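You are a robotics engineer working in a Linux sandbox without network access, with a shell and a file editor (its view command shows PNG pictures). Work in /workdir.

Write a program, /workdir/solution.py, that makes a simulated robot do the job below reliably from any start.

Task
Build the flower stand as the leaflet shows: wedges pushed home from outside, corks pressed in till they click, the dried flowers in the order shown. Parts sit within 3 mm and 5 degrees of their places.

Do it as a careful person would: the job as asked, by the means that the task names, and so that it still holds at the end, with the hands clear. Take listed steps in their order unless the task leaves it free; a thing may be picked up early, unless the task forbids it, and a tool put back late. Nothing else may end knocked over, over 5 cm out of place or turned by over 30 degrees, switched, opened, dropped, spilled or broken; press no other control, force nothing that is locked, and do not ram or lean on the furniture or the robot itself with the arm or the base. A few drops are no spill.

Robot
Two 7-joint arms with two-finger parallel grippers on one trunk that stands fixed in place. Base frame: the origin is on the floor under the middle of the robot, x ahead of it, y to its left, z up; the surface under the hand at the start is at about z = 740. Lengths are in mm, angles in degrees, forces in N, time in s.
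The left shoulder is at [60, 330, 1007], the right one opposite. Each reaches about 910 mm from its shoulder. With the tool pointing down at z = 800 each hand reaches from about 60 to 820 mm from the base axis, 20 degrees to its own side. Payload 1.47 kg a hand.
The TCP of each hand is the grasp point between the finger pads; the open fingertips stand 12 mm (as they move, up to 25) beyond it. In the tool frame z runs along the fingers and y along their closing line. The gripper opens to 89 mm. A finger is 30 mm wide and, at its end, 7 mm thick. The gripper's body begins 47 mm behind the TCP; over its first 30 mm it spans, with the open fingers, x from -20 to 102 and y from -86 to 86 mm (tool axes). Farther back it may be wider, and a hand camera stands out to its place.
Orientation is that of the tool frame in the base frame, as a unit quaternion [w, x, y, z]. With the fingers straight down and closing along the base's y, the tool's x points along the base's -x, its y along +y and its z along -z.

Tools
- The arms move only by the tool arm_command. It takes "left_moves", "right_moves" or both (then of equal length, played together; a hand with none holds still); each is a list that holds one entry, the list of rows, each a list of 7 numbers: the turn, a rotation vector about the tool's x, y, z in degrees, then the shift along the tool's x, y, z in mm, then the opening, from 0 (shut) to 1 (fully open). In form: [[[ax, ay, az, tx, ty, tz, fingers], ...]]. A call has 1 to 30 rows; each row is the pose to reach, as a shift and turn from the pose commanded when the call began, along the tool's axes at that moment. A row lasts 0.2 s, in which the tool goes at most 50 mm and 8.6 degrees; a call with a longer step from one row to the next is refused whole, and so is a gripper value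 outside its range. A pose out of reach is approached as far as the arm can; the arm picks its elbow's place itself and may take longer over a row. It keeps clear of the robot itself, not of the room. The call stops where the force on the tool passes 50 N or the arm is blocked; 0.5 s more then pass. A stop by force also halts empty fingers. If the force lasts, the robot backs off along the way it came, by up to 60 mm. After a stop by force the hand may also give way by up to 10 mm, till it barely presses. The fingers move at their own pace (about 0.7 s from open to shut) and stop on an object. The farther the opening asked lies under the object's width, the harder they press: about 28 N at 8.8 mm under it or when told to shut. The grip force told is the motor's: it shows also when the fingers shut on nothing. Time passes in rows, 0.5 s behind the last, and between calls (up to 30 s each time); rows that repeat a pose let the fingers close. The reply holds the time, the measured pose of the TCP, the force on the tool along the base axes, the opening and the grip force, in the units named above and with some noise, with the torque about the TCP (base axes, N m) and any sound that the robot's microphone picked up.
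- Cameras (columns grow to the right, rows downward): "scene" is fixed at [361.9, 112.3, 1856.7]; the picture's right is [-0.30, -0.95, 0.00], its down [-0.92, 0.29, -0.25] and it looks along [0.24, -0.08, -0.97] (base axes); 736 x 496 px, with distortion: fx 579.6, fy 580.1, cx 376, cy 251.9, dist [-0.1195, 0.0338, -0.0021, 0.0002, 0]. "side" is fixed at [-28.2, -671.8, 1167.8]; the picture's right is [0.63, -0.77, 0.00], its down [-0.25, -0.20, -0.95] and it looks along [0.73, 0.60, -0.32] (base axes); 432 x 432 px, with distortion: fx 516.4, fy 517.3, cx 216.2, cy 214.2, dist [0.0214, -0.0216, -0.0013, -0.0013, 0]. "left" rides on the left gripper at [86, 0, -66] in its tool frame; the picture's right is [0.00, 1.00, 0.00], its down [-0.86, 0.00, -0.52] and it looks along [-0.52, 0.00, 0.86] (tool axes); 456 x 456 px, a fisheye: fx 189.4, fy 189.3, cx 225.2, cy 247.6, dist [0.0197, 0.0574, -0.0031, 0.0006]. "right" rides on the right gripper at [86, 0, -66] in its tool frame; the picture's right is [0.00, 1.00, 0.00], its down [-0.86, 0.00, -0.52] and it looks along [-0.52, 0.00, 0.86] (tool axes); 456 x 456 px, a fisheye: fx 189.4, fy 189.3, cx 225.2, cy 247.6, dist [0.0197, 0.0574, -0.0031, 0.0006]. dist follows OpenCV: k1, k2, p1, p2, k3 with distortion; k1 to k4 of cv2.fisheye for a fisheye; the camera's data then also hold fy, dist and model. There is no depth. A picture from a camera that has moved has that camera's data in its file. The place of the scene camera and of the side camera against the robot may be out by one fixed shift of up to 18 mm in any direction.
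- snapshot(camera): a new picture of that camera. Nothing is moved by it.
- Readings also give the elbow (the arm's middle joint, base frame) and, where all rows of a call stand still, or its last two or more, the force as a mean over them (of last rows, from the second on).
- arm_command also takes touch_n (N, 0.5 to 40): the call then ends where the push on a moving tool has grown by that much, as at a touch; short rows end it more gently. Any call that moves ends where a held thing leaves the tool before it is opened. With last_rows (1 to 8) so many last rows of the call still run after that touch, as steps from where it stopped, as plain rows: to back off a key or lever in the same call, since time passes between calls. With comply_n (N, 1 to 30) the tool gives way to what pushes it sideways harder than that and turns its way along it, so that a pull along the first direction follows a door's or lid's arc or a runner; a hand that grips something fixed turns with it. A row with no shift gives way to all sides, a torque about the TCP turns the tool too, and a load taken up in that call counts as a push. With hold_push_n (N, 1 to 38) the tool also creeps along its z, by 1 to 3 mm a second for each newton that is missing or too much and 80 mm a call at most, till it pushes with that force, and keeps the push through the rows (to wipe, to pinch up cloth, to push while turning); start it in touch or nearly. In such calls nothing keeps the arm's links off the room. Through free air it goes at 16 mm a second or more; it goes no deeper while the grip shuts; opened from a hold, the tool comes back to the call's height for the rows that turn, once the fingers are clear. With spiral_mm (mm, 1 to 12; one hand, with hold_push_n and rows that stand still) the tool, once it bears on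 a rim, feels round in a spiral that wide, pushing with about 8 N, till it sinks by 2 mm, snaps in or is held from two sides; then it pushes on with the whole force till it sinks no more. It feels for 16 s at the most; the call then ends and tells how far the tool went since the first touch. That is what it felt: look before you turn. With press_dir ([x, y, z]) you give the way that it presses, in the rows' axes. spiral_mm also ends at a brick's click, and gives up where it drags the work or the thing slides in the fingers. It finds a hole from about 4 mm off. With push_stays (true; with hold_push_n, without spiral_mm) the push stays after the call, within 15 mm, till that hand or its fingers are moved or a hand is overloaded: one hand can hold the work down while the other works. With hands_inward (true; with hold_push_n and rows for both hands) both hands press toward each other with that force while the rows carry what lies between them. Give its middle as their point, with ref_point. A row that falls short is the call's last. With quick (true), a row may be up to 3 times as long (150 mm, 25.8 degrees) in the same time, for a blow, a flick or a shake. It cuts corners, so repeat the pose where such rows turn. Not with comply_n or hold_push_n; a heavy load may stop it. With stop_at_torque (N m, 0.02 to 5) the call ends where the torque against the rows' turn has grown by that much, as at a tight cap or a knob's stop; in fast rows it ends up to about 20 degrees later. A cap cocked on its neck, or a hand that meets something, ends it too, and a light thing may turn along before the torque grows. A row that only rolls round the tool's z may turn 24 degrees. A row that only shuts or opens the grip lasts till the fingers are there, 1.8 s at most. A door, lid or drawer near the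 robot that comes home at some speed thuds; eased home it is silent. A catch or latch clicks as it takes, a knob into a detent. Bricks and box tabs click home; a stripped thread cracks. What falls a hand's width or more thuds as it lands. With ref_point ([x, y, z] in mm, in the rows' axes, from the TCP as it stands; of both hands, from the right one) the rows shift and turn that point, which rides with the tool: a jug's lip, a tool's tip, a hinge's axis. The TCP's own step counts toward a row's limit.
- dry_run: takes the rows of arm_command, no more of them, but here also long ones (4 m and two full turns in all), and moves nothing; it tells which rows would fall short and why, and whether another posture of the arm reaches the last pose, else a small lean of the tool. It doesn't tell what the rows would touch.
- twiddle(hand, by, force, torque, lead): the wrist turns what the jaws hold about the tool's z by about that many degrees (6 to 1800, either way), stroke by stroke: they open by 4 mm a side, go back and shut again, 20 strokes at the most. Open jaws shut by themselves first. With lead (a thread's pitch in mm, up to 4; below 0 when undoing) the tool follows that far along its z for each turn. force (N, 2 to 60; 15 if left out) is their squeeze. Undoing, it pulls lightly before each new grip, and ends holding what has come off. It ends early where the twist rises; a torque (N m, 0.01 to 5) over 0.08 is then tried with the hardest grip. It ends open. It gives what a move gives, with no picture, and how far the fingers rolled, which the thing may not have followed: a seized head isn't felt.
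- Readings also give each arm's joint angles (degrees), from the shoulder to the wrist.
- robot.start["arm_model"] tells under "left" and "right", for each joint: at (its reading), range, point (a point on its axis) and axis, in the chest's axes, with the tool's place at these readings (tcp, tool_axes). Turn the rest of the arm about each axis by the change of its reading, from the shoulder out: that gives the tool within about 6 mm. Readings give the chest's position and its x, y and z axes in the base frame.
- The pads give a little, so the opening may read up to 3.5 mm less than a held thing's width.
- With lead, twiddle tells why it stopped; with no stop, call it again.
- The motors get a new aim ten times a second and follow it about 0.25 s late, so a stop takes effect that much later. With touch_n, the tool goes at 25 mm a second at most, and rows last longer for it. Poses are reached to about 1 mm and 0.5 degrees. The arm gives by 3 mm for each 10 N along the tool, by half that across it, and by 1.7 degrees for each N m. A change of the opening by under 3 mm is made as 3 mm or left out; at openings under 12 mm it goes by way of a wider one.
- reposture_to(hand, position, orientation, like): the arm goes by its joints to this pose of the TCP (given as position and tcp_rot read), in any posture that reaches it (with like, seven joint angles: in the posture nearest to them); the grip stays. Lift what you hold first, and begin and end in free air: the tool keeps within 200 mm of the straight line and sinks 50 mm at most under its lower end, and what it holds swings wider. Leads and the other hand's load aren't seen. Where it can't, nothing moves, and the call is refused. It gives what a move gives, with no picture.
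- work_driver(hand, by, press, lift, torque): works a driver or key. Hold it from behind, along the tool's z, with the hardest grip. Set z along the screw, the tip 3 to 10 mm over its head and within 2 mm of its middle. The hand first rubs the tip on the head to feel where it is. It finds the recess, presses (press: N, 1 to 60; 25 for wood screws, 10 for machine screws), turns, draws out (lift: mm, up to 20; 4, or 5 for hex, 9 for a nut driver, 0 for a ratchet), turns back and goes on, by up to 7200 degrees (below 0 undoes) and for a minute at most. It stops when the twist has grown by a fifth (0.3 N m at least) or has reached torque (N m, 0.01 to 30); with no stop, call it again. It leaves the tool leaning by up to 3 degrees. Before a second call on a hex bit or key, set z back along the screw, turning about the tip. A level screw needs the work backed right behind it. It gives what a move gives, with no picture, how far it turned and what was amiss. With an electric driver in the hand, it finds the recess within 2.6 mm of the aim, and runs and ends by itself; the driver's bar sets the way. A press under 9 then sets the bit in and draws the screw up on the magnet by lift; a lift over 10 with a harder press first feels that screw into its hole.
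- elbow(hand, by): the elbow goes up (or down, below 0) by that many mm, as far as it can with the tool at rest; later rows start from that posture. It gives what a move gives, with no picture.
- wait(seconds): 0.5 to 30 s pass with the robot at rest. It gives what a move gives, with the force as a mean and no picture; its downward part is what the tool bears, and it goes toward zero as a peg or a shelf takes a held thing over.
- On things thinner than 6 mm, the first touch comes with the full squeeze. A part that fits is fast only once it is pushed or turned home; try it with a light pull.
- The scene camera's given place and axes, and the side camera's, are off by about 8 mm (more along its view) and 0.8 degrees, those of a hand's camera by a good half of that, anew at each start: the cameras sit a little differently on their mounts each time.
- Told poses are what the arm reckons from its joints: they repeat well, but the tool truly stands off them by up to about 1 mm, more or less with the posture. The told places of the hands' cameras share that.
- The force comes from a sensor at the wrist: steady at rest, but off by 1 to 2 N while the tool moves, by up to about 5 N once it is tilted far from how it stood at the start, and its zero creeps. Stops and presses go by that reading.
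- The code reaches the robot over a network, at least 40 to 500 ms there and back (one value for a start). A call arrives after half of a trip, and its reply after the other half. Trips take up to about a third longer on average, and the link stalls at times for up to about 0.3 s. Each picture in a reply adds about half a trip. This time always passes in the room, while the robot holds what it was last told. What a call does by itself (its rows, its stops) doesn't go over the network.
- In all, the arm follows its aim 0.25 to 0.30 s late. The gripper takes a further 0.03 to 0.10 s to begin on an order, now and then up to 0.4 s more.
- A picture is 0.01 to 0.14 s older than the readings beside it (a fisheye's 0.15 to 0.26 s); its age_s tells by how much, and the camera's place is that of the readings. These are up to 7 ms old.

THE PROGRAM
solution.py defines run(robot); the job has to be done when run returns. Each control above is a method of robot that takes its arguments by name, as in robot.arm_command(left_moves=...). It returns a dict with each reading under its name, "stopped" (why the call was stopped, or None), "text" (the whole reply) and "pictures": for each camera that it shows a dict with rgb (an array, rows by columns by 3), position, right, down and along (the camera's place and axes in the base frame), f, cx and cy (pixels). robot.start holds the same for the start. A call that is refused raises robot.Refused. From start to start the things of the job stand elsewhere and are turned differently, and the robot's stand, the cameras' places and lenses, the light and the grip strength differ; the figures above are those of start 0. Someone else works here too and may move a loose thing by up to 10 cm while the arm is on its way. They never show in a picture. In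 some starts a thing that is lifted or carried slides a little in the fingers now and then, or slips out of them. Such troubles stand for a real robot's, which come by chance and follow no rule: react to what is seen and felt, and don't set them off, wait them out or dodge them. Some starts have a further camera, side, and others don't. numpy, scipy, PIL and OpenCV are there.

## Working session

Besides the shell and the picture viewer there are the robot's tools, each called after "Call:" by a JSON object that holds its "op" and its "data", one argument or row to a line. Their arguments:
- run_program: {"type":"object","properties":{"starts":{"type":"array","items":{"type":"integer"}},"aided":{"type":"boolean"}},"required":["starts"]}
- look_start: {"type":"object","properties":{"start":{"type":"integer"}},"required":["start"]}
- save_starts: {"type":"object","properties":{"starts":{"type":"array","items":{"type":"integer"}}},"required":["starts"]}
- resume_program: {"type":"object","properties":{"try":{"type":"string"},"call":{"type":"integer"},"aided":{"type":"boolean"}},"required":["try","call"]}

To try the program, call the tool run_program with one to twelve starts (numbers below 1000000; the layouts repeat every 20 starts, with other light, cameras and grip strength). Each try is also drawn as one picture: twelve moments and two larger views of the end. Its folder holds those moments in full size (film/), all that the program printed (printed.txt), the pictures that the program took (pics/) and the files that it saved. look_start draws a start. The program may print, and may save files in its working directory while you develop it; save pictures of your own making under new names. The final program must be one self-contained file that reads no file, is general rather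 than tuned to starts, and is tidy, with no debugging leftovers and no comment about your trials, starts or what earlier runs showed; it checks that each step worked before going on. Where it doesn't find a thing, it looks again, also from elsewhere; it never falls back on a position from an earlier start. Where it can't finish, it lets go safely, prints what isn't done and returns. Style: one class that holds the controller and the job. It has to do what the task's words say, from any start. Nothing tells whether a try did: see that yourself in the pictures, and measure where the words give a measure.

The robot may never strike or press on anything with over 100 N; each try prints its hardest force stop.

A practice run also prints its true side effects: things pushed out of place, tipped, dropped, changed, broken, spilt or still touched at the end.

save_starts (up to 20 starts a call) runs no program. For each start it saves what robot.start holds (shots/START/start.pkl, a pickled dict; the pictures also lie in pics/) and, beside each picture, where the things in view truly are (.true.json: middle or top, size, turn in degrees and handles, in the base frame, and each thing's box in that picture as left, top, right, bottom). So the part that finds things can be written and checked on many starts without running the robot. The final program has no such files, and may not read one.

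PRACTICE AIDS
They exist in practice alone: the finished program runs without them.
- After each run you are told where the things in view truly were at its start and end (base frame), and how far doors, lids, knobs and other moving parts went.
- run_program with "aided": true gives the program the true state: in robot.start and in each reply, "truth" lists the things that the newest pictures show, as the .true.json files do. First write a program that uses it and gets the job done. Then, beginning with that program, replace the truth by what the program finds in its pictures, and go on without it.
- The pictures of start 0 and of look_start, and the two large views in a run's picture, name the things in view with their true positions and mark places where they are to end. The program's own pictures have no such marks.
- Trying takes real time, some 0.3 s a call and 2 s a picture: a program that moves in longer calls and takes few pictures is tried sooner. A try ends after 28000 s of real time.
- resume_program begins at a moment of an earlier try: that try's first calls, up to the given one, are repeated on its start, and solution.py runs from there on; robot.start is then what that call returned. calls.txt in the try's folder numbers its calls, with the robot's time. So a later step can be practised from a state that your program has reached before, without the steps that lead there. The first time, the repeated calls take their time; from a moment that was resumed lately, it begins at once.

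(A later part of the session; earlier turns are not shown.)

```bash
cd /workdir; cat src/52_track.py src/55_plan.py
```

```text
    def lose(self, thing):
        thing.last, thing.pose, thing.seat, thing.clear = self.middle(thing), None, None, False

    def look(self, hand):
        picture = self.robot.snapshot(camera=hand)['pictures'][hand]
        return self.take_view(hand, picture)

    def look_from(self, hand, tool):
        self.travel(hand, tool)
        return self.look(hand)

    def survey(self):
        """Looks over the whole table with both hands for all that is lost, each time from other places."""
        if self.surveys == 5:
            raise LookupError(', '.join(thing.kind for thing in self.things if thing.pose is None) + ' not found')
        self.surveys += 1
        views = [self.take_view(hand, picture) for hand, picture in self.state.get('pictures', {}).items()
                 if hand in HANDS]
        for hand, side in zip(HANDS, (1, -1)):
            self.openings[hand] = WIDEST
            for offset in SURVEY_ROUND * (1, side, 1) + (self.surveys > 1) * self.random.uniform(-50, 50, (5, 3)) * (1, 1, 0):
                tool = tool_pose(SURVEYED[hand] + offset, heading(-offset), 6) @ shift(-86, 0, 66)
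                if self.postures(hand, [tool])[1][0] < np.inf:
                    views.append(self.look_from(hand, tool))
        self.keep('survey', views)  #DBG
        if self.plinth.pose is None and not self.stand()[1:]:
            self.calibrate(views)
        self.recheck(views)
        self.find_lost(views, np.zeros(3), np.inf)
        self.note_seats()
        self.report('survey', self.things)  #DBG

    def recheck(self, views):
        """Loses those things that the views show not to be where they were."""
        for thing in self.obstacles():
            if not among(thing, self.stand()) and self.fill(thing, views) < -0.2:
                self.log('gone', thing.kind, self.fill(thing, views))  #DBG
                self.lose(thing)

    def inspect(self, place):
        """Looks closely at a place, from three sides, for the things that are lost."""
        place = np.minimum(place, (np.inf, np.inf, max(TABLE, self.relief(self.obstacles())[-1].ravel()[cells(place)]) + 30))
        hand, tools = self.vantages(HANDS, place, 3)
        views = [self.look_from(hand, tool) for tool in tools]
        self.keep('inspect', views, place=place)  #DBG
        self.recheck(views)
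        lost = [thing for thing in self.things if thing.pose is None]
        self.find_lost(views, place, 140, [thing.kind for thing in lost if thing.last is not None])
        for thing in lost:
            thing.clear = thing.pose is not None and norm(self.middle(thing) - place) < 60
            if thing.pose is not None or thing.last is not None and norm((thing.last - place)[:2]) < 60:
                thing.last = None
        self.note_seats()
        self.report('inspect', lost)  #DBG

    def confirm(self, thing, view):
        """Fits a thing anew just before it is taken, and makes sure that it still is where it was."""
        before, others = thing.pose, self.known(thing)
        if thing.level:
            free = freedom([thing], pose(self.middle(thing)), (2.5, 2.5, 0.3), (0.03, 0.03, 3))
        elif thing.kind in FLOWERS:
            free = freedom([thing], thing.pose @ shift(z=25), 0.7, (1, 1, 0.1))
        else:
            free = freedom([thing], pose(self.middle(thing)), 1, 1)
        self.keep('confirm', [view], thing=thing)  #DBG
        samples = self.fit([thing], [view], [free], STAGES if thing.shape.colour != 'slate' else FINE_STAGES, others)
        thing.edges, thing.fill = self.agreement(samples, [thing]), self.fill(thing, [view])
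        self.log('confirm', thing.kind, 'edges %.2f fill %.2f moved %.1f' % (thing.edges, thing.fill, apart(before, thing.pose)))  #DBG
        self.report('confirm', [thing])  #DBG
        if thing.edges < 0.18 or thing.fill < -0.1 or norm(carry(before, thing.shape.middle) - self.middle(thing)) > 4:
            self.lose(thing)
            self.recheck([view])
            raise RuntimeError(f'the {thing.kind} is not where it was')

    # ------------------------------------------------------------ keeping track of the stand

    def nominal(self, kind, seat, short=0.0):
        """The pose of a part in its seat, or so far short of it, by the plinth alone."""
        return self.plinth.pose @ STEPS[kind].seats[seat] @ pose(short * unit(STEPS[kind].entry))

    def holder(self, kind, seat):
        """The part of the stand that takes a part in this seat."""
        return min([thing for thing in self.stand() if thing.kind == STEPS[kind].into] or [self.plinth],
                   key=lambda thing: apart(thing.pose, self.nominal(kind, seat)))

    def seat_pose(self, kind, seat, short=0.0):
        """The pose of a part in its seat, or so far short of it, by the part that takes it."""
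        holder = self.holder(kind, seat)
        off = pose() if holder is self.plinth else holder.pose @ inverse(self.nominal(holder.kind, holder.seat))
        return off @ self.nominal(kind, seat, short)

    def free_seats(self, kind):
        return [seat for seat in range(len(STEPS[kind].seats)) if all(thing.seat != seat for thing in self.of_kind(kind))]

    def note_seats(self):
        """Counts those things to the stand that were found in a seat."""
        for thing in self.obstacles():
            if thing.kind in STEPS and thing.seat is None and self.plinth.pose is not None:
                for seat in self.free_seats(thing.kind):
                    off = inverse(self.nominal(thing.kind, seat)) @ thing.pose
                    slack = 9 if thing.kind == 'wedge' or thing.kind in FLOWERS else 2.5
                    if norm(carry(off, thing.shape.middle) - thing.shape.middle) < slack and off[2, 2] > 0.99:
                        thing.seat, thing.pose = seat, self.nominal(thing.kind, seat)

    def fit_stand(self, place, views, stages, taken=None):
        """Fits the stand to the views from this pose of the plinth, and with it the load if it is taken so."""
        parts, before = self.stand(), [thing.pose for thing in self.things]
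        self.plinth.pose = pose((*place[:2, 3], TABLE)) @ turn(Z, heading(place[:, 0]))
        for thing in parts[1:]:
            thing.pose = self.nominal(thing.kind, thing.seat, 7 * (thing.kind == 'wedge' and not thing.home))
        freedoms = [freedom(parts, self.plinth.pose, (4, 4, 0.5), (0.15, 0.15, 3))]
        freedoms += [freedom([thing], thing.pose, *STEPS[thing.kind].slack) for thing in parts[1:]]
        freedoms += [freedom([view], None, 0.7, 0.15) for view in views[1:]]
        if taken is not None:
            thing, tool = self.load.thing, self.tool(self.load.hand)
            thing.pose, parts = tool @ inverse(taken), parts + [thing]
            freedoms.append(freedom([thing], tool @ shift(z=15), (0.6, 0.4, 0.6), (0.3, 0.5, 0.3)))
        samples = self.fit(parts, views, freedoms, stages, self.known(*parts))
        result = Record(score=self.agreement(samples, parts), parts=parts, poses=[thing.pose for thing in parts],
                        edges=[self.agreement(samples, [thing]) for thing in parts], taken=taken,
                        seen=[sum(edges.trust.sum() for edges in samples if edges.thing is thing) for thing in parts])
        for thing, old in zip(self.things, before):
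            thing.pose = old
        return result

    def search_stand(self, views):
        """The pose of the plinth, some way from where it was, in which the whole stand best matches the views."""
        parts, poses = self.stand()[:7], self.plinth.pose[None]
        for view in views:
            self.cover(view, [])
        for size, count in ((70, 1500), (25, 100), (10, 50), (4, 50)):
            steps = size * self.random.normal(size=(count * len(poses), 3))
            poses = np.repeat(poses, count, 0) @ motions(steps * (1, 1, 0), steps * (0, 0, 0.4))
            gains = sum(self.silhouette(thing.shape, poses @ inverse(self.plinth.pose) @ thing.pose, views, 2)[0]
                        for thing in parts)
            poses = poses[np.argsort(-gains)[:6]]
        return poses[0]

    def slid_grasp(self, views):
        """How the load sits in the hand if it is free to have slid and swung between the fingers."""
        thing, tool = Record(**vars(self.load.thing)), self.tool(self.load.hand)
        free = freedom([thing], tool @ shift(z=15), (4, 0.4, 4), (0.4, 8, 0.4))
        self.fit([thing], views, [free], WIDE_STAGES, self.obstacles())
        return inverse(thing.pose) @ tool

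    def sight(self, views, *guesses):
        """Finds the stand, and what a hand holds, precisely; the first view's camera counts as true."""
        self.keep('sight', views, guesses=guesses)  #DBG
        start, taken = self.plinth.pose, self.load.taken if self.load else None
        fits = [self.fit_stand(place, views, FINE_STAGES, taken) for place in (start, *guesses)]
        for searching in (False, True):
            best = max(fits, key=lambda fit: fit.score)
            if not searching or best.score < 0.4:
                place = self.fit_stand(self.search_stand(views) if searching else start, views, WIDE_STAGES).poses[0]
                fits.append(self.fit_stand(place, views, FINE_STAGES, taken))
                fits[-1].score -= 0.01
        best = max(fits, key=lambda fit: fit.score)
        if self.load and (len(views) > 1 or self.load.thing.kind not in FLOWERS):
            slid = self.fit_stand(best.poses[0], views, FINE_STAGES, self.slid_grasp(views))
            self.log('slid', '%.2f %.2f' % (best.edges[-1], slid.edges[-1]), (slid.poses[-1] - best.poses[-1])[:3, 3].round(1), turn_between(best.poses[-1], slid.poses[-1]).round(1))  #DBG
            best = slid if slid.edges[-1] > best.edges[-1] + 0.12 else best
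        self.log('sight', ' '.join('%.2f' % fit.score for fit in fits), 'SLID' * (best.taken is not taken), 'moved %.1f' % apart(start, best.poses[0]), ' '.join('%s %.2f/%d' % (thing.kind[:4], e, n) for thing, e, n in zip(best.parts, best.edges, best.seen)))  #DBG
        if best.score < 0.25:
            raise RuntimeError('the stand is not to be made out')
        for thing, place, edges, seen in zip(best.parts, best.poses, best.edges, best.seen):
            thing.pose, thing.edges, thing.seen = place, edges, seen
        if self.load:
            self.load.grasp.pose, self.load.taken = inverse(best.poses[-1]) @ self.tool(self.load.hand), best.taken
        self.report('sight', [best.parts[0], best.parts[-1]])  #DBG

    def check_seated(self, things, views):
        """Makes sure that these parts are to be seen in their seats."""
        self.sight(views)
        self.log('check', ' '.join('%s %.2f/%.2f' % (thing.kind[:4], thing.edges, self.fill(thing, views)) for thing in things))  #DBG
        missing = [thing for thing in things if self.fill(thing, views) < -0.1 and thing.edges < 0.3
                   or len(things) == 1 and thing.kind == 'post' and thing.edges < 0.18 and thing.seen > 25]
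        for thing in missing:
            self.lose(thing)
        if missing:
            raise RuntimeError(f'the {missing[0].kind} is not in its seat')

    # ------------------------------------------------------------ planning

    def shoulder(self, hand):
        return self.arms[hand].points[0]

    def reach_costs(self, hand, tools, heights, *ways):
        """The strain of each tool pose and of the poses on the ways from it; infinite where the arm can't do them."""
        costs = np.full(len(tools), np.inf)
        near = np.flatnonzero(norm(tools[:, :3, 3] - 170 * tools[:, :3, 2] - self.shoulder(hand)) < 735)
        if len(near):
            joints, strain = self.postures(hand, tools[near])
            strain += 0.004 * np.abs(joints - self.joints(hand)).sum(1)
            costs[near] = np.where(self.arm_room(heights, hand, joints) > 8, strain, np.inf)
            for way in ways:
                fine = costs[near] < np.inf
                near, joints = near[fine], joints[fine]
                if len(near):
                    costs[near] += 0.3 * self.postures(hand, way[near], joints)[1]
        return costs

    def hold_costs(self, places, options, maps, away, seated=False):
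        """What it costs to hold a thing, by place, hand, grasp and symmetry; places holds the symmetries of each.

        The hand has to come and go both along its own axis and by the shift away, which is in the thing's frame at
        a seat and else in the base frame.
        """
        shorts = [pose(unit(away) * (grasp.short or 0) * seated) for grasp in options]
        tools = places[:, None] @ np.array([short @ grasp.pose for short, grasp in zip(shorts, options)])[:, None]
        lifted = tools.copy()
        lifted[..., :3, 3] += places[:, None, :, :3, :3] @ away if seated else away
        lean, roll = np.degrees(np.arccos(np.clip(-tools[..., 2, 2], -1, 1))), np.degrees(np.abs(tools[..., 2, 1]))
        room = np.full(lean.shape, np.inf)
        for k, grasp in enumerate(options):
            cloud = gripper_cloud(grasp.opening, grasp.width, STAND_OFF)
            left = (lean[:, k] < 93) & (roll[:, k] < 25) & (grasp.short is not None or not seated)
            for heights, cost in zip(maps, (13, 8, 3, 1, 0)):
                for poses in (tools, lifted)[:1 + away[:2].any()]:
                    if left.any():
                        left[left] = self.headroom(heights, poses[:, k][left], cloud) > 0.8
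                room[:, k][left] = cost * (0.4 if seated else 1) + grasp.cost / 2
        costs, clear = np.full((2, *room.shape), np.inf), room < np.inf
        tools, lifted = tools[clear], lifted[clear]
        for cost, hand in zip(costs, HANDS):
            cost[clear] = self.reach_costs(hand, tools, maps[-1], lifted, tools @ shift(z=-STAND_OFF))
        noise = self.random.exponential(0.01 + min(self.setbacks, 3), (2, 1, len(options), 1))
        return np.moveaxis(costs + room + (lean / 70) ** 2 + (roll / 7) ** 2 + noise, 0, 1)

    def best_hold(self, places, options, maps):
        """The hand, the grasp and the one of the places that suit best."""
        costs = self.hold_costs(places[None], options, maps, 30 * Z)[0]
        if costs.min() == np.inf:
            raise RuntimeError('no hand gets at it')
        hand, grasp, place = np.unravel_index(costs.argmin(), costs.shape)
        return HANDS[hand], options[grasp], place

    def free_table(self, things, lowest=TABLE):
        """A flat map of how far each point is from these things, the leaflet, and ground under the lowest height."""
        heights = self.relief(things)[0]
        free = ((lowest <= heights) & (heights <= TABLE)).astype(np.uint8)
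        return cv2.distanceTransform(free, cv2.DIST_L2, 5).ravel()

    def parking_places(self, thing, count):
        """Random poses in which the thing may be put down on the bare table, many of them at its front edge."""
        model, random, ways = thing.shape, self.random, STEPS[thing.kind].parked
        if thing.pose[2, 2] < 0.9 and not self.load:
            ways = [*ways, pose(axes=thing.pose[:3, :3])]
        spots = random.uniform((430, -450, 0), (780, 450, 0), (30 * count, 3))
        if thing.kind == 'wedge':
            spots[::2, 0] = random.uniform(432, 445, 15 * count)
        places = motions(spots, np.outer(random.uniform(0, 360, len(spots)), Z))
        places = places @ random.choice(ways, len(spots)) @ pose(-model.middle)
        corners = carry_all(places, model.corners)
        places[:, 2, 3] += TABLE + 8 * (thing.kind in FLOWERS) - corners[..., 2].min(1)
        return places[self.free_table(self.known(thing))[cells(corners)].min(1) > 20][:count]

    @staticmethod
    def variants(thing):
        """The poses in which the thing looks as it does now; the first of a round thing has its y level."""
        spin = heading(thing.pose[2]) if len(thing.shape.symmetries) > 2 else 0
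        return thing.pose @ turn(Z, spin) @ thing.shape.symmetries

    def plan(self, thing, parks=0, more=()):
        """The first move on the cheapest way of a thing to a seat, over so many places on the table if that helps.

        It tells the hand and the grasp, which may be one of those more, the thing's pose as it is to be taken, and
        where it goes: to a seat, turned by a symmetry, if its turn has come, or else to a place on the table.
        """
        model, maps, seats = thing.shape, self.relief(self.known(thing)), self.free_seats(thing.kind)
        usual, poses = len(GRASPS[thing.kind]), self.variants(thing)
        options = GRASPS[thing.kind] + ([self.load.grasp] if self.load else list(more))
        if self.load:
            source = np.full((2, len(options), 1), np.inf)
            source[HANDS.index(self.load.hand), -1] = 0
        else:
            source = self.hold_costs(poses[None], options, maps, 60 * Z)[0]
        goals = np.array([self.seat_pose(thing.kind, seat) @ model.symmetries for seat in seats])
        seating = self.hold_costs(goals, options, maps, STEPS[thing.kind].entry, True)
        due = thing.kind == self.open_step()[0] and not self.giving_up
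        totals = [np.where(due, seating + source.min(2)[..., None], np.inf)]
        if parks and source.min() < np.inf:
            places = self.parking_places(thing, parks)[:, None] @ model.symmetries[::1 + len(poses) // 12]
            parking = self.hold_costs(places, options, maps, 40 * Z)
            own = parking[:, :, :usual].min(3).reshape(len(places), -1)
            onward = DETOUR + (own + seating[:, :, :usual].min((0, 3)).ravel()).min(1)
            onward = np.minimum(onward, DETOUR + (own + (own + onward[:, None]).min(0)).min(1))
            onward = onward if due and not more else np.minimum(onward, 60)
            totals.append(parking + source.min(2)[..., None] + onward[:, None, None, None])
        total = min(totals, key=np.min)
        place, hand, grasp, symmetry = np.unravel_index(total.argmin(), total.shape)
        move = Record(cost=total.min(), thing=thing, hand=HANDS[hand], grasp=options[grasp], seat=None,
                      pose=poses[source[hand, grasp].argmin()])
        if total is totals[0]:
            move.seat, move.symmetry = seats[place], model.symmetries[symmetry]
        else:
            move.place = places[place, symmetry]
        return move

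    def loose_grasps(self, thing):
        """Random grasps from above that get some hold of the thing as it lies: enough to take it to a freer place."""
        random, count = self.random, 9000 // min(len(thing.shape.symmetries), 8)
        points = carry(thing.pose, random.permutation(thing.shape.cloud)[:600])
        lines = [heading(axis) for other in (thing, *self.of_kind('parts tray')) if other.pose is not None
                 for axis in other.pose[:3, :3].T if abs(axis[2]) < 0.6]
        yaws = random.choice(lines, count) + 7.5 * random.integers(48, size=count) * (random.random(count) < 0.8)
        leans = random.choice((0, 0, 6, 12, 20, 30, 45), count) * random.choice((-1, 1), count)
        tips = (motions(random.choice(points, count), np.outer(yaws + 90 * random.integers(4, size=count), Z))
                @ motions(random.uniform((-14, 0, -10), (14, 0, -2), (count, 3)), np.outer(180 - leans, Y)))
        tips[:, 2, 3] = np.maximum(tips[:, 2, 3], max(TABLE, points[:, 2].min()) + 1.3 + 16 * np.abs(tips[:, 2, 0]))
        found = []
        for tip in tips:
            local = (points - tip[:3, 3]) @ tip[:3, :3]
            between = local[(np.abs(local[:, 0]) < 16) & (local[:, 2] < 0.5)]
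            if len(between) < 10 or local[:, 2].min() < -42:
                continue
            ends = between[:, 1].min(), between[:, 1].max()
            patches = [between[(np.abs(between[:, 1] - end) < 0.6) & (between[:, 2] < -2.5)] for end in ends]
            if all(map(len, patches)):
                a, b = (patch.mean(0) for patch in patches)
                width, askew = 2 * round((ends[1] - ends[0]) / 2), norm((a - b) * (1, 0, 1)) / norm(a - b)
                lever = norm(carry(tip, (a + b) / 2) - self.middle(thing))
                if 4 < width < 70 and askew < 0.5:
                    grip = inverse(self.variants(thing)[0]) @ tip @ shift(0, sum(ends) / 2, -fingertip(width))
                    found.append(Record(pose=grip, width=width, least=2, opening=width + 8, short=None,
                                        cost=8 * askew + (lever / 25) ** 2 - 14 / max(a[2], b[2])))
        return found

    def way_out(self, thing, *waiting):
        """A move that takes the thing out of a tight spot, or one that first takes away what is in the way of that."""
        near = [(norm((self.middle(other) - self.middle(thing))[:2]), other)
                for other in self.known(thing, *waiting, *self.stand()) if other.kind in STEPS]
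        near = [other for distance, other in sorted(near, key=lambda pair: pair[0]) if distance < 220]
        options, costs = GRASPS[thing.kind] + ([] if thing.kind in FLOWERS else self.loose_grasps(thing)), []
        for count in range(len(near) + 1):
            maps = self.relief(self.known(thing, *near[:count]))
            costs.append(self.hold_costs(self.variants(thing)[None], options, maps, 60 * Z).min((0, 1, 3)))
            if costs[-1].min() < 9:
                break
        count = np.argmin(np.min(costs, 1) + 4 * np.sqrt(np.arange(len(costs))))
        self.log('way out', thing.kind, len(options), np.min(costs, 1).round(1), [other.kind for other in near[:count]])  #DBG
        if count:
            return self.way_out(near[count - 1], thing, *waiting)
        return self.plan(thing, 150, [options[k] for k in np.argsort(costs[0])[:12]])

    def vantages(self, hands, point, count, leans=(0, 25), backs=(55, 80, 115, 160, 210), beside=None):
        """A hand and poses of its tool from which it sees the point closely and from different sides."""
        rows = np.array([(yaw, lean, back) for yaw in range(0, 360, 20) for lean in leans for back in backs])
        tools = np.array([tool_pose(point, yaw, lean) @ shift(-20, 0, -back) for yaw, lean, back in rows])
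        rays = carry_all(tools, np.array([[86, 0, -66]]))[:, 0] - point
        heights, cloud = self.relief(self.obstacles())[-1], gripper_cloud(WIDEST, WIDEST)
        clear = self.headroom(np.maximum(heights, self.safe_height() - 20), tools, cloud) > 20
        hidden = self.depth(point, unit(rays), [*self.obstacles(), *(beside or [])], 2.0) < norm(rays)
        choices = []
        for hand in hands:
            costs = rows[:, 2] / 25 + 6 * hidden + self.reach_costs(hand, tools, heights) + self.random.random(len(rows))
            joints = self.postures(hand, tools)[0]
            costs[~clear | bool(beside) & (self.nearness(hand, joints) < ARMS_APART + 30)] = np.inf
            chosen, total = [], 0
            for _ in range(count):
                chosen, total = chosen + [costs.argmin()], total + costs.min()
                costs = costs + 25 * np.maximum(0, unit(rays) @ unit(rays[chosen[-1]]) - 0.6)
            chosen.sort(key=lambda k: joints[k, 6] * -np.sign(self.joints(hand)[6]))
            choices.append((total, hand, tools[chosen]))
        total, hand, tools = min(choices, key=lambda choice: choice[0])
        if total == np.inf:
            raise RuntimeError('no camera gets a view')
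        return hand, tools

    def site_costs(self, sites, free):
        """How unhandy it is to build with the plinth at each of the poses."""
        parts, rails = (min(HANDS, key=lambda hand: norm(self.shoulder(hand) - self.middle(self.of_kind(kind)[0])))
                        if self.of_kind(kind)[0].pose is not None else side
                        for kind, side in (('parts tray', 'right'), ('dark rail', 'left')))
        row = carry_all(sites, np.array([(x, ROW_Y, 0) for x in (-135, 0, 135)]))
        reaches = np.c_[norm((row - self.shoulder(parts))[..., :2]) - 640, norm((row[:, 1] - self.shoulder(rails))[:, :2]) - 650]
        facing = dot(sites[:, :2, 1], unit((row[:, 1] - self.shoulder(parts) * (1, 0.5, 0))[:, :2]))
        tall = self.free_table([thing for thing in self.known(*self.stand()) if thing.kind in FLOWERS], 0)
        return ((np.maximum(reaches, 0) / 30) ** 2).sum(1) + 8 * (1 - facing) \
            + (np.maximum(0, 130 - tall[cells(row)].min(1)) / 30) ** 2 \
            + np.maximum(0, 30 - free[cells(carry_all(sites, self.plinth.shape.corners))].min(1)) / 12

    def plan_drag(self, post):
        """A hand, its grasp of the post and the plinth's way to a handier place; None if there is none."""
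        shares, start = np.linspace(0, 1, 19)[:, None], self.plinth.pose
        free, outline = self.free_table(self.known(*self.stand())), surface([block(244, 100, 0, 0)], 12)
        outline = outline[(np.abs(outline[:, :2]) > (121, 49)).any(1)].astype(np.float32)
        begin = np.array([*start[:2, 3], heading(start[:, 0])])
        ends = self.random.uniform((465, -220, begin[2] - 215), (700, 220, begin[2] + 215), (20000, 3))
        costs = self.site_costs(self.planar(ends), free) + np.abs(ends - begin) @ (0.002, 0.002, 0.003)
        fits = free[cells(carry_all(self.planar(ends), outline))].min(1) > 10
        useful = np.flatnonzero(fits & (costs < self.site_costs(start[None], free)[0] - 1))
        chosen = np.repeat(useful[np.argsort(costs[useful])][:1500], 4)
        middles = (begin + ends[chosen]) / 2 + self.random.normal(size=(len(chosen), 3)) * (70, 70, 40) * (np.arange(len(chosen)) % 4)[:, None] / 2
        ways = (1 - shares) ** 2 * begin + 2 * shares * (1 - shares) * middles[:, None] + shares ** 2 * ends[chosen, None]
        ways = self.planar(ways.reshape(-1, 3)).reshape(-1, len(shares), 4, 4)
        room = np.array([free[cells(carry_all(way, outline))].min(1) for way in ways.astype(np.float32)]).reshape(-1, len(shares))
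        ways = ways[(room >= np.minimum(8, room[:, :1] - 0.5 + 40 * shares.T)).all(1)]
        heights = self.relief(self.known(*self.stand()))[-1]
        grips = STEPS['post'].seats[post.seat] @ np.array([grasp.pose for grasp in DRAGS])
        for way in ways[np.unique(np.geomspace(1, max(1, len(ways)), 25).astype(int)) - 1] if len(ways) else []:
            tools, choices = way[::3] @ grips[:, None], []
            for hand in HANDS:
                joints, strain = self.postures(hand, tools.reshape(-1, 4, 4))
                leaps = np.abs(np.diff(joints.reshape(len(DRAGS), -1, 7), axis=1)).max((1, 2))
                strain = np.where(leaps < 80, strain.reshape(len(DRAGS), -1).max(1), np.inf)
                choices += [(cost, hand, grasp) for cost, grasp, poses in zip(strain, DRAGS, tools) if cost < 10
                            and self.headroom(heights, poses, gripper_cloud(grasp.opening, grasp.width, STAND_OFF)).min() > 5]
            if choices:
                return *min(choices, key=lambda choice: choice[0])[1:], way
        return None

    @staticmethod
    def planar(rows):
        """Poses on the table from rows of x, y and yaw."""
        return motions(np.c_[rows[:, :2], np.full(len(rows), TABLE)], np.outer(rows[:, 2], Z))
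```

```bash
cd /workdir; cat src/60_job.py src/80_dbg.py src/90_run.py src/91_dbgrun.py; cat build.py m2.sh
```

```text
    # ------------------------------------------------------------ taking and putting

    def close_on(self, hand, grasp, goal):
        """Goes from the stand-off to a grasp and shuts the fingers; returns whether they hold that width."""
        if self.feel(hand, 3, goal @ shift(z=-40), goal) < 2.5 or self.feel(hand, 4, goal) < 2.5:
            self.grip(hand, 0)
            if grasp.least < self.width(hand) < grasp.width + 3:
                return True
        self.let_go(hand, grasp.opening)
        return False

    def let_go(self, hand, opening):
        self.load, self.openings[hand], tool = None, opening, self.tool(hand)
        self.go(hand, tool, tool, tool @ shift(z=-STAND_OFF), pace=16)

    def pick(self, move):
        thing, hand, grasp = move.thing, move.hand, move.grasp
        thing.pose, self.openings[hand] = move.pose, grasp.opening
        self.confirm(thing, self.look_from(hand, thing.pose @ grasp.pose @ shift(z=-STAND_OFF)))
        goal = thing.pose @ grasp.pose
        if not self.close_on(hand, grasp, goal):
            thing.misses += 1
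            self.lose(thing)
            raise RuntimeError(f'the fingers missed the {thing.kind}')
        taken = grasp.pose @ pose((inverse(goal) @ self.tool(hand))[:3, 3] * (1, 0, 1))
        self.load = Record(thing=thing, hand=hand, grasp=Record(**{**vars(grasp), 'pose': taken}), taken=taken)
        thing.home, thing.misses = False, 0
        self.go(hand, moved(self.tool(hand), 45 * Z), pace=12)

    def park(self, move):
        """Puts the load down on the table, to be taken in another way."""
        thing, hand, grasp = self.load.thing, self.load.hand, self.load.grasp
        goal = move.place @ grasp.pose
        self.travel(hand, moved(goal, 25 * Z))
        self.feel(hand, 3, moved(goal, -5 * Z))
        self.let_go(hand, grasp.opening)
        self.lose(thing)

    def aim(self, move, short, aside=0.0):
        """The tool's pose with the load so far short of its seat."""
        return self.seat_pose(move.thing.kind, move.seat, short) @ shift(y=aside) @ move.symmetry @ self.load.grasp.pose

    def line_up(self, move):
        """Looks and corrects till the load hangs before its seat."""
        hand, start = move.hand, norm(STEPS[move.thing.kind].entry)
        for _ in range(4):
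            self.sight([self.look(hand), *self.second_view(move)])
            if apart(self.tool(hand), self.aim(move, start)) < 2.5:
                return
            if apart(self.tool(hand), self.aim(move, start)) > 12:
                raise RuntimeError('the stand or the load has moved')
            self.go(hand, self.aim(move, start))

    def second_view(self, move):
        """The hand that holds a flower hides its foot, so the other hand looks at that if it can."""
        if move.thing.kind not in FLOWERS:
            return []
        hand, gripper = other_hand(move.hand), Record(pose=self.tool(move.hand), shape=gripper_shape(3))
        try:
            _, (tool,) = self.vantages([hand], carry(move.thing.pose, 15 * Z), 1, (20, 40, 55), (80, 115, 160, 210, 260), [gripper])
        except RuntimeError:
            return []
        view = self.look_from(hand, tool)
        return [view]

    def lower_in(self, move):
        """Lowers the load into its seat; returns whether it went in.

        Where it stays on the rim, it is lined up anew and feels round. A flower, which can swing between the
        fingers, is tried nearer and farther instead.
        """
        hand, short, start = move.hand, move.grasp.short, norm(STEPS[move.thing.kind].entry)
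        flower = move.thing.kind in FLOWERS
        for attempt, farther in enumerate((0, 5, -5, 10, -10) if flower else (0, 0, 0)):
            self.line_up(move)
            aside = farther * unit(self.tool(hand)[:3, 2] * (1, 1, 0))
            goal = moved(self.aim(move, short - (0 if short else 3)), aside)
            left = self.feel(hand, 3 if flower else 5, moved(self.aim(move, start), aside), goal)
            if left > 6 and not flower:
                left = self.feel(hand, 7, goal)
            if left > 7.5 and attempt and not flower:
                self.push_down(hand, 7, spiral_mm=3)
                self.go(hand, moved(self.tool(hand), 3.5 * Z))
                left = self.tool(hand)[2, 3] - goal[2, 3]
            self.log('lowered', move.thing.kind, 'left %.1f' % left)  #DBG
            if left < 7.5:
                return True
            self.go(hand, moved(self.tool(hand), (start - short - left) * Z + 3 * Z), pace=15)
        return False

    def slide_in(self, move):
        """Slides a wedge into its post; returns whether it went in.

        The stand yields before a wedge that misses, so it is the camera that tells.
        """
        hand, wedge = move.hand, move.thing
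        for aside in (0, 0.7, -0.7, 1.4, -1.4):
            self.line_up(move)
            self.feel(hand, 4, self.aim(move, 28, aside), self.aim(move, 17, aside))
            way = self.seat_pose('wedge', move.seat)[:3, 0]
            self.sight([self.look(hand)], moved(self.plinth.pose, -7 * way))
            out = (wedge.pose - self.seat_pose('wedge', move.seat))[:3, 3] @ way
            self.log('wedge out %.1f' % out, aside)  #DBG
            if out < 21:
                self.feel(hand, 4, moved(self.tool(hand), (move.grasp.short - out) * (way + Z / 16)))
                return True
            self.go(hand, moved(self.tool(hand), (28 - out) * way), pace=10)
        return False

    def seat(self, move):
        """Puts the load in its seat, lets go of it and makes sure that it stays there."""
        thing, hand = move.thing, move.hand
        self.travel(hand, self.aim(move, norm(STEPS[thing.kind].entry)))
        if not (self.slide_in if thing.kind == 'wedge' else self.lower_in)(move):
            self.load.grasp.short = None
            raise RuntimeError(f'the {thing.kind} does not go in')
        self.load, thing.seat, opening = None, move.seat, move.grasp.opening
        if thing.kind in FLOWERS:
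            *steps, opening = np.linspace(12, 2 * thing.shape.corners[:, 0].max() + 5, 4)
            for step in steps:
                self.grip(hand, step)
        self.let_go(hand, opening)
        self.check_seated([thing], [self.look(hand)])

    # ------------------------------------------------------------ the steps

    def drag(self, post):
        """Slides the plinth, by a post that stands in it, to where both hands can work on it."""
        plan = self.plan_drag(post)
        if plan:
            hand, grasp, way = plan
            grip, self.openings[hand] = STEPS['post'].seats[post.seat] @ grasp.pose, grasp.opening
            self.log('drag', hand, way[0][:2, 3].round(), round(heading(way[0][:, 0])), way[-1][:2, 3].round(), round(heading(way[-1][:, 0])))  #DBG
            self.rest(other_hand(hand))
            self.sight([self.look_from(hand, self.plinth.pose @ grip @ shift(z=-STAND_OFF))])
            if apart(self.plinth.pose, way[0]) > 5:
                raise RuntimeError('the stand has moved')
            if not self.close_on(hand, grasp, self.plinth.pose @ grip):
                self.lose(post)
                raise RuntimeError('the fingers missed the post')
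            start = self.tool(hand)
            self.go(hand, *[moved(place @ grip, (start - place @ grip)[2, 3] * Z) for place in way[1:]], pace=25)
            for thing in self.stand():
                thing.pose = self.tool(hand) @ inverse(start) @ thing.pose
            self.let_go(hand, grasp.opening)
            self.check_seated([post], [self.look(hand)])
        post.home = True

    def work_on(self, thing, options, *left_out):
        """Brings a hand over a seated part; returns it with its grasp and the pose at which it does its work."""
        symmetries = thing.shape.symmetries
        hand, grasp, k = self.best_hold(self.seat_pose(thing.kind, thing.seat) @ symmetries, options,
                                        self.relief(self.known(thing, *left_out)))
        self.openings[hand], grip = grasp.opening, symmetries[k] @ grasp.pose
        goal = self.seat_pose(thing.kind, thing.seat) @ grip
        self.check_seated([thing], [self.look_from(hand, goal @ shift(z=-40))])
        if apart(goal, self.seat_pose(thing.kind, thing.seat) @ grip) > 12:
            raise RuntimeError('the stand has moved')
        return hand, grasp, self.seat_pose(thing.kind, thing.seat) @ grip

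    def pinch(self, wedge):
        """Pushes a wedge home, with one finger on its head and the other behind the post."""
        hand, grasp, goal = self.work_on(wedge, PINCHES, self.holder('wedge', wedge.seat))
        if self.feel(hand, 4, goal @ shift(z=-25), goal) < 2.5:
            self.grip(hand, 0)
        width = self.width(hand)
        self.let_go(hand, grasp.opening)
        self.log('pinched', width)  #DBG
        if width < 27:
            self.lose(wedge)
        if not 27 <= width < 31.5:
            raise RuntimeError('the wedge is not home')
        wedge.home = True
        self.check_seated([wedge], [self.look(hand)])

    def press(self, cork):
        """Presses a cork in, ever harder, till it clicks. The arm bends outward under the push, and aims against that."""
        hand, _, goal = self.work_on(cork, PRESSES)
        self.clicked, last = False, 0
        if self.feel(hand, 3, moved(goal, 15 * Z), moved(goal, -4 * Z)) < 8:
            inward = unit((self.shoulder(hand) - goal[:3, 3]) * (1, 1, 0))
            for force in (16, 27, 38):
                if not self.clicked:
                    self.push_down(hand, force, 0.15 * (force - last) * inward)
                    last = force
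            if not self.clicked:
                self.go(hand, moved(self.tool(hand), -4 * Z), moved(self.tool(hand), -4 * Z), pace=1)
        self.go(hand, moved(self.tool(hand), 0.5 * last * Z), moved(self.tool(hand), (30 + 0.5 * last) * Z), pace=10)
        self.log('pressed', last, self.clicked)  #DBG
        if not self.clicked:
            raise RuntimeError('the cork did not click')
        cork.home = True

    def fetch(self, things):
        """Brings one of these parts to a seat, or a stage nearer to it, or out of the way."""
        if any(map(self.doubt, things)):
            return
        for parks in (0, 250):
            move = min((self.plan(thing, parks) for thing in things), key=lambda move: move.cost + 8 * move.pose[2, 2])
            if move.cost < DETOUR + 4:
                break
        if not self.load and (move.cost > 3 * DETOUR or move.thing.misses > 1):
            other = min(map(self.way_out, things), key=lambda move: move.cost)
            move = other if other.cost < np.inf else move
            if self.doubt(move.thing):
                return
        self.log('PLAN', move.thing.kind, move.hand, 'seat', move.seat, 'cost %.1f' % move.cost, 'grasp', [g is move.grasp for g in GRASPS[move.thing.kind] + [move.grasp]].index(True), 'loose' * (move.grasp.least == 2), self.middle(move.thing).round(), 'park %s' % move.place[:3, 3].round() if move.seat is None else '')  #DBG
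        if move.cost == np.inf:
            for thing in things:
                thing.clear = False
            raise RuntimeError(f'no way was found to move the {move.thing.kind}')
        if not self.load:
            self.pick(move)
        (self.park if move.seat is None else self.seat)(move)

    def doubt(self, thing):
        """Has a thing looked at closely, with its like beside it, unless it is upright and not tiny; tells if so."""
        plain = thing.kind != 'wedge' and thing.pose[2, 2] > 0.99 and (thing.level or thing.kind in FLOWERS)
        if self.load or thing.clear or plain:
            return False
        place = self.middle(thing)
        for other in self.known(*self.stand()):
            if other.kind == thing.kind and norm(self.middle(other) - place) < 40:
                self.lose(other)
        return True

    def clutter(self):
        """The loose parts that lie on the plinth or lean on it."""
        return [thing for thing in self.known(*self.stand()) if thing.kind in STEPS
                and (np.abs(carry(inverse(self.plinth.pose) @ thing.pose, thing.shape.cloud)[:, :2]) < (120, 48)).all(1).any()]

    def open_step(self):
        """The kind of part that the leaflet asks for next, and the seated part of it that isn't yet home."""
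        for kind in STEPS:
            loose = [thing for thing in self.of_kind(kind) if thing.seat is not None and not thing.home
                     and kind in ('post', 'wedge', 'cork')]
            if loose or self.free_seats(kind):
                return kind, (loose or [None])[0]
        return None, None

    def next_step(self):
        """Does what is next to do; returns whether the stand is done."""
        lost = [thing for thing in self.things if thing.pose is None and thing.last is not None]
        kind, loose = self.open_step()
        due = [thing for thing in self.known(*self.stand()) if thing.kind == kind]
        if self.load:
            self.fetch([self.load.thing])
        elif lost:
            self.inspect(lost[0].last)
        elif self.plinth.pose is None or kind and not (loose or due):
            self.survey()
        elif self.clutter():
            self.fetch(self.clutter())
        elif loose:
            {'post': self.drag, 'wedge': self.pinch, 'cork': self.press}[kind](loose)
        elif kind:
            self.fetch(due)
        else:
            hand, tools = self.vantages(HANDS, carry(self.plinth.pose, (0, -15, 90)), 2, (25, 45), (115, 160, 210))
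            self.check_seated(self.stand()[1:], [self.look_from(hand, tool) for tool in tools])
            return True
        return False

    def withdraw(self):
        """Puts down what a hand still holds, and takes both hands clear."""
        for hand in HANDS * 2:
            try:
                if self.load:
                    move = self.plan(self.load.thing, 250)
                    self.park(move) if move.cost < np.inf else self.set_down()
                self.rest(hand)
            except (RuntimeError, self.robot.Refused) as trouble:
                print('While withdrawing:', trouble)

    def set_down(self):
        hand = self.load.hand
        self.feel(hand, 3, moved(self.tool(hand), (TABLE - self.tool(hand)[2, 3]) * Z))
        self.let_go(hand, self.load.grasp.opening)

    def build(self):
        done, trouble = False, 'too many steps'
        for _ in range(250):
            try:
                done = self.next_step()
            except (RuntimeError, self.robot.Refused) as setback:
                self.setbacks, trouble = self.setbacks + 1, setback
                self.log('SETBACK', setback)  #DBG
            except LookupError as missing:
                self.setbacks, trouble = np.inf, missing
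            if done or self.setbacks > 25:
                break
        self.setbacks, self.giving_up = 0, True
        self.withdraw()
        if done:
            print('The flower stand is built.')
        else:
            left = [kind for kind in STEPS if self.free_seats(kind) or kind == self.open_step()[0]]
            print(f'Not done: {", ".join(left) or "the last check"} ({trouble}).')

    def log(self, *words):
        if not hasattr(self, 'file'):
            self.file = open('log.txt', 'w')
        print('%6.1f' % self.state['time'], *words, file=self.file, flush=True)

    def after_call(self, control, arguments):
        s = self.state
        self.calls = getattr(self, 'calls', 0) + 1
        hand = arguments.get('hand') or [k for k in arguments if k.endswith('_moves')][0][:-6]
        rows = arguments.get(hand + '_moves', [[]])[0]
        extra = {k: v for k, v in arguments.items() if k in ('touch_n', 'hold_push_n', 'spiral_mm')}
        tool = self.tool(hand)
        self.log('   #%d' % self.calls, hand[0], 'rows%d' % len(rows) if rows else 'repost', *['%s=%s' % kv for kv in extra.items()], np.round(tool[:3, 3], 1), 'lean %.0f' % np.degrees(np.arccos(np.clip(-tool[2, 2], -1, 1))), 'J', np.round(self.joints(hand)).astype(int), 'F', s[hand + '_wrist_force'], 'w', self.width(hand), (s['stopped'] or '')[:110], s.get('heard') or '')

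    def look(self, hand):
        reply = self.robot.snapshot(camera=hand)
        self.calls = getattr(self, 'calls', 0) + 1
        view = self.take_view(hand, reply['pictures'][hand])
        view.call, view.width = self.calls, self.width(hand)
        tr = reply.get('truth') or []
        tr = tr['things'] if isinstance(tr, dict) and 'things' in tr else tr
        if isinstance(tr, dict):
            tr = [t for v in tr.values() for t in (v['things'] if isinstance(v, dict) else v)]
        view.truth = tr
        self.log('   #%d' % self.calls, 'look', hand)
        return view

    def keep(self, tag, views, **more):
        import pickle
        if not hasattr(self, 'kept'):
            self.kept, self.count = open('kept.pkl', 'wb'), 0
        self.count += 1
        self.truth = [t for view in views for t in getattr(view, 'truth', [])]
        strip = lambda t: {k: v for k, v in vars(t).items() if k != 'shape'}
        index = lambda thing: [thing is t for t in self.things].index(True)
        if 'thing' in more:
            more['thing'] = index(more['thing'])
        pickle.dump(dict(tag=tag, n=self.count, more=more, things=[strip(t) for t in self.things], mounts=self.mounts, whites=self.whites,
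                         state={k: v for k, v in self.state.items() if k not in ('pictures', 'truth')}, openings=self.openings,
                         load=self.load and dict(thing=index(self.load.thing), hand=self.load.hand, taken=self.load.taken, grasp=vars(self.load.grasp)),
                         views=[dict(hand=v.hand, call=getattr(v, 'call', 0), tool=v.gripper.pose, width=getattr(v, 'width', 89), truth=getattr(v, 'truth', []),
                                     lens={k: x for k, x in v.lens.items() if k != 'rgb'}) for v in views]), self.kept)
        self.kept.flush()
        self.log('  keep', self.count, tag)

    def report(self, tag, things):
        names = {'plinth': 'stand plinth', 'post': 'stepped post', 'tube': 'glass tube', 'sign': 'slate sign', **{f: f + ' stem' for f in FLOWERS}}
        words = []
        for thing in things:
            if thing.pose is None:
                words.append(thing.kind + ' LOST')
                continue
            corners = thing.shape.corners
            centre, tilt = carry(thing.pose, (corners.min(0) + corners.max(0)) / 2), np.degrees(np.arccos(np.clip(thing.pose[2, 2], -1, 1)))
            word = '%s (%.1f %.1f %.1f) y%.0f t%.0f%s' % (thing.kind, *centre, heading(thing.pose[:, 0]), tilt, 'L' if thing.level else '')
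            true = [t for t in self.truth if t['name'] == names.get(thing.kind, thing.kind)]
            if true:
                t = min(true, key=lambda t: norm(centre - t['centre']))
                n = 360 / len(thing.shape.symmetries)
                word += ' ERR[%.1f %.1f %.1f y%.0f t%.0f]' % (*(centre - t['centre']), (heading(thing.pose[:, 0]) - t['yaw'] + n / 2) % n - n / 2 if n > 20 and tilt < 45 else 0, tilt - t['tilt'])
            words.append(word)
        self.log(' ', tag, ' | '.join(words))


def run(robot):
    StandBuilder(robot).build()


LIMIT = 950


def run(robot):
    import traceback, time
    builder = StandBuilder(robot)
    step = builder.next_step
    def limited():
        if builder.state['time'] > LIMIT or builder.setbacks > 8:
            raise LookupError('debug time limit')
        return step()
    builder.next_step = limited
    try:
        builder.build()
    except Exception:
        builder.log(traceback.format_exc())
        print('CRASH', traceback.format_exc()[-300:])
    builder.log('END cpu %.0f' % time.process_time())
    print('t', builder.state['time'], 'setbacks', open('log.txt').read().count('SETBACK'))
import glob,sys,os,re
def build(final=False):
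    out=''
    for f in sorted(glob.glob('/workdir/src/[0-9]*.py')):
        n=os.path.basename(f)
        if final and 'dbg' in n: continue
        s=open(f).read()
        if final: s=''.join(l for l in s.splitlines(True) if '#DBG' not in l)
        out+=s
    return out
if __name__=='__main__':
    open('/workdir/solution.py','w').write(build('final' in sys.argv))
#!/bin/bash
# m2.sh "options" starts...
o=$1; shift; a=(); b=(); i=0; for x in "$@"; do if ((i%2)); then b+=($x); else a+=($x); fi; ((i++)); done
python3 mock.py $o "${a[@]}" > tmp/o1.txt 2>&1 &
sleep 1; python3 mock.py $o "${b[@]}" > tmp/o2.txt 2>&1; wait; cat tmp/o1.txt tmp/o2.txt
```

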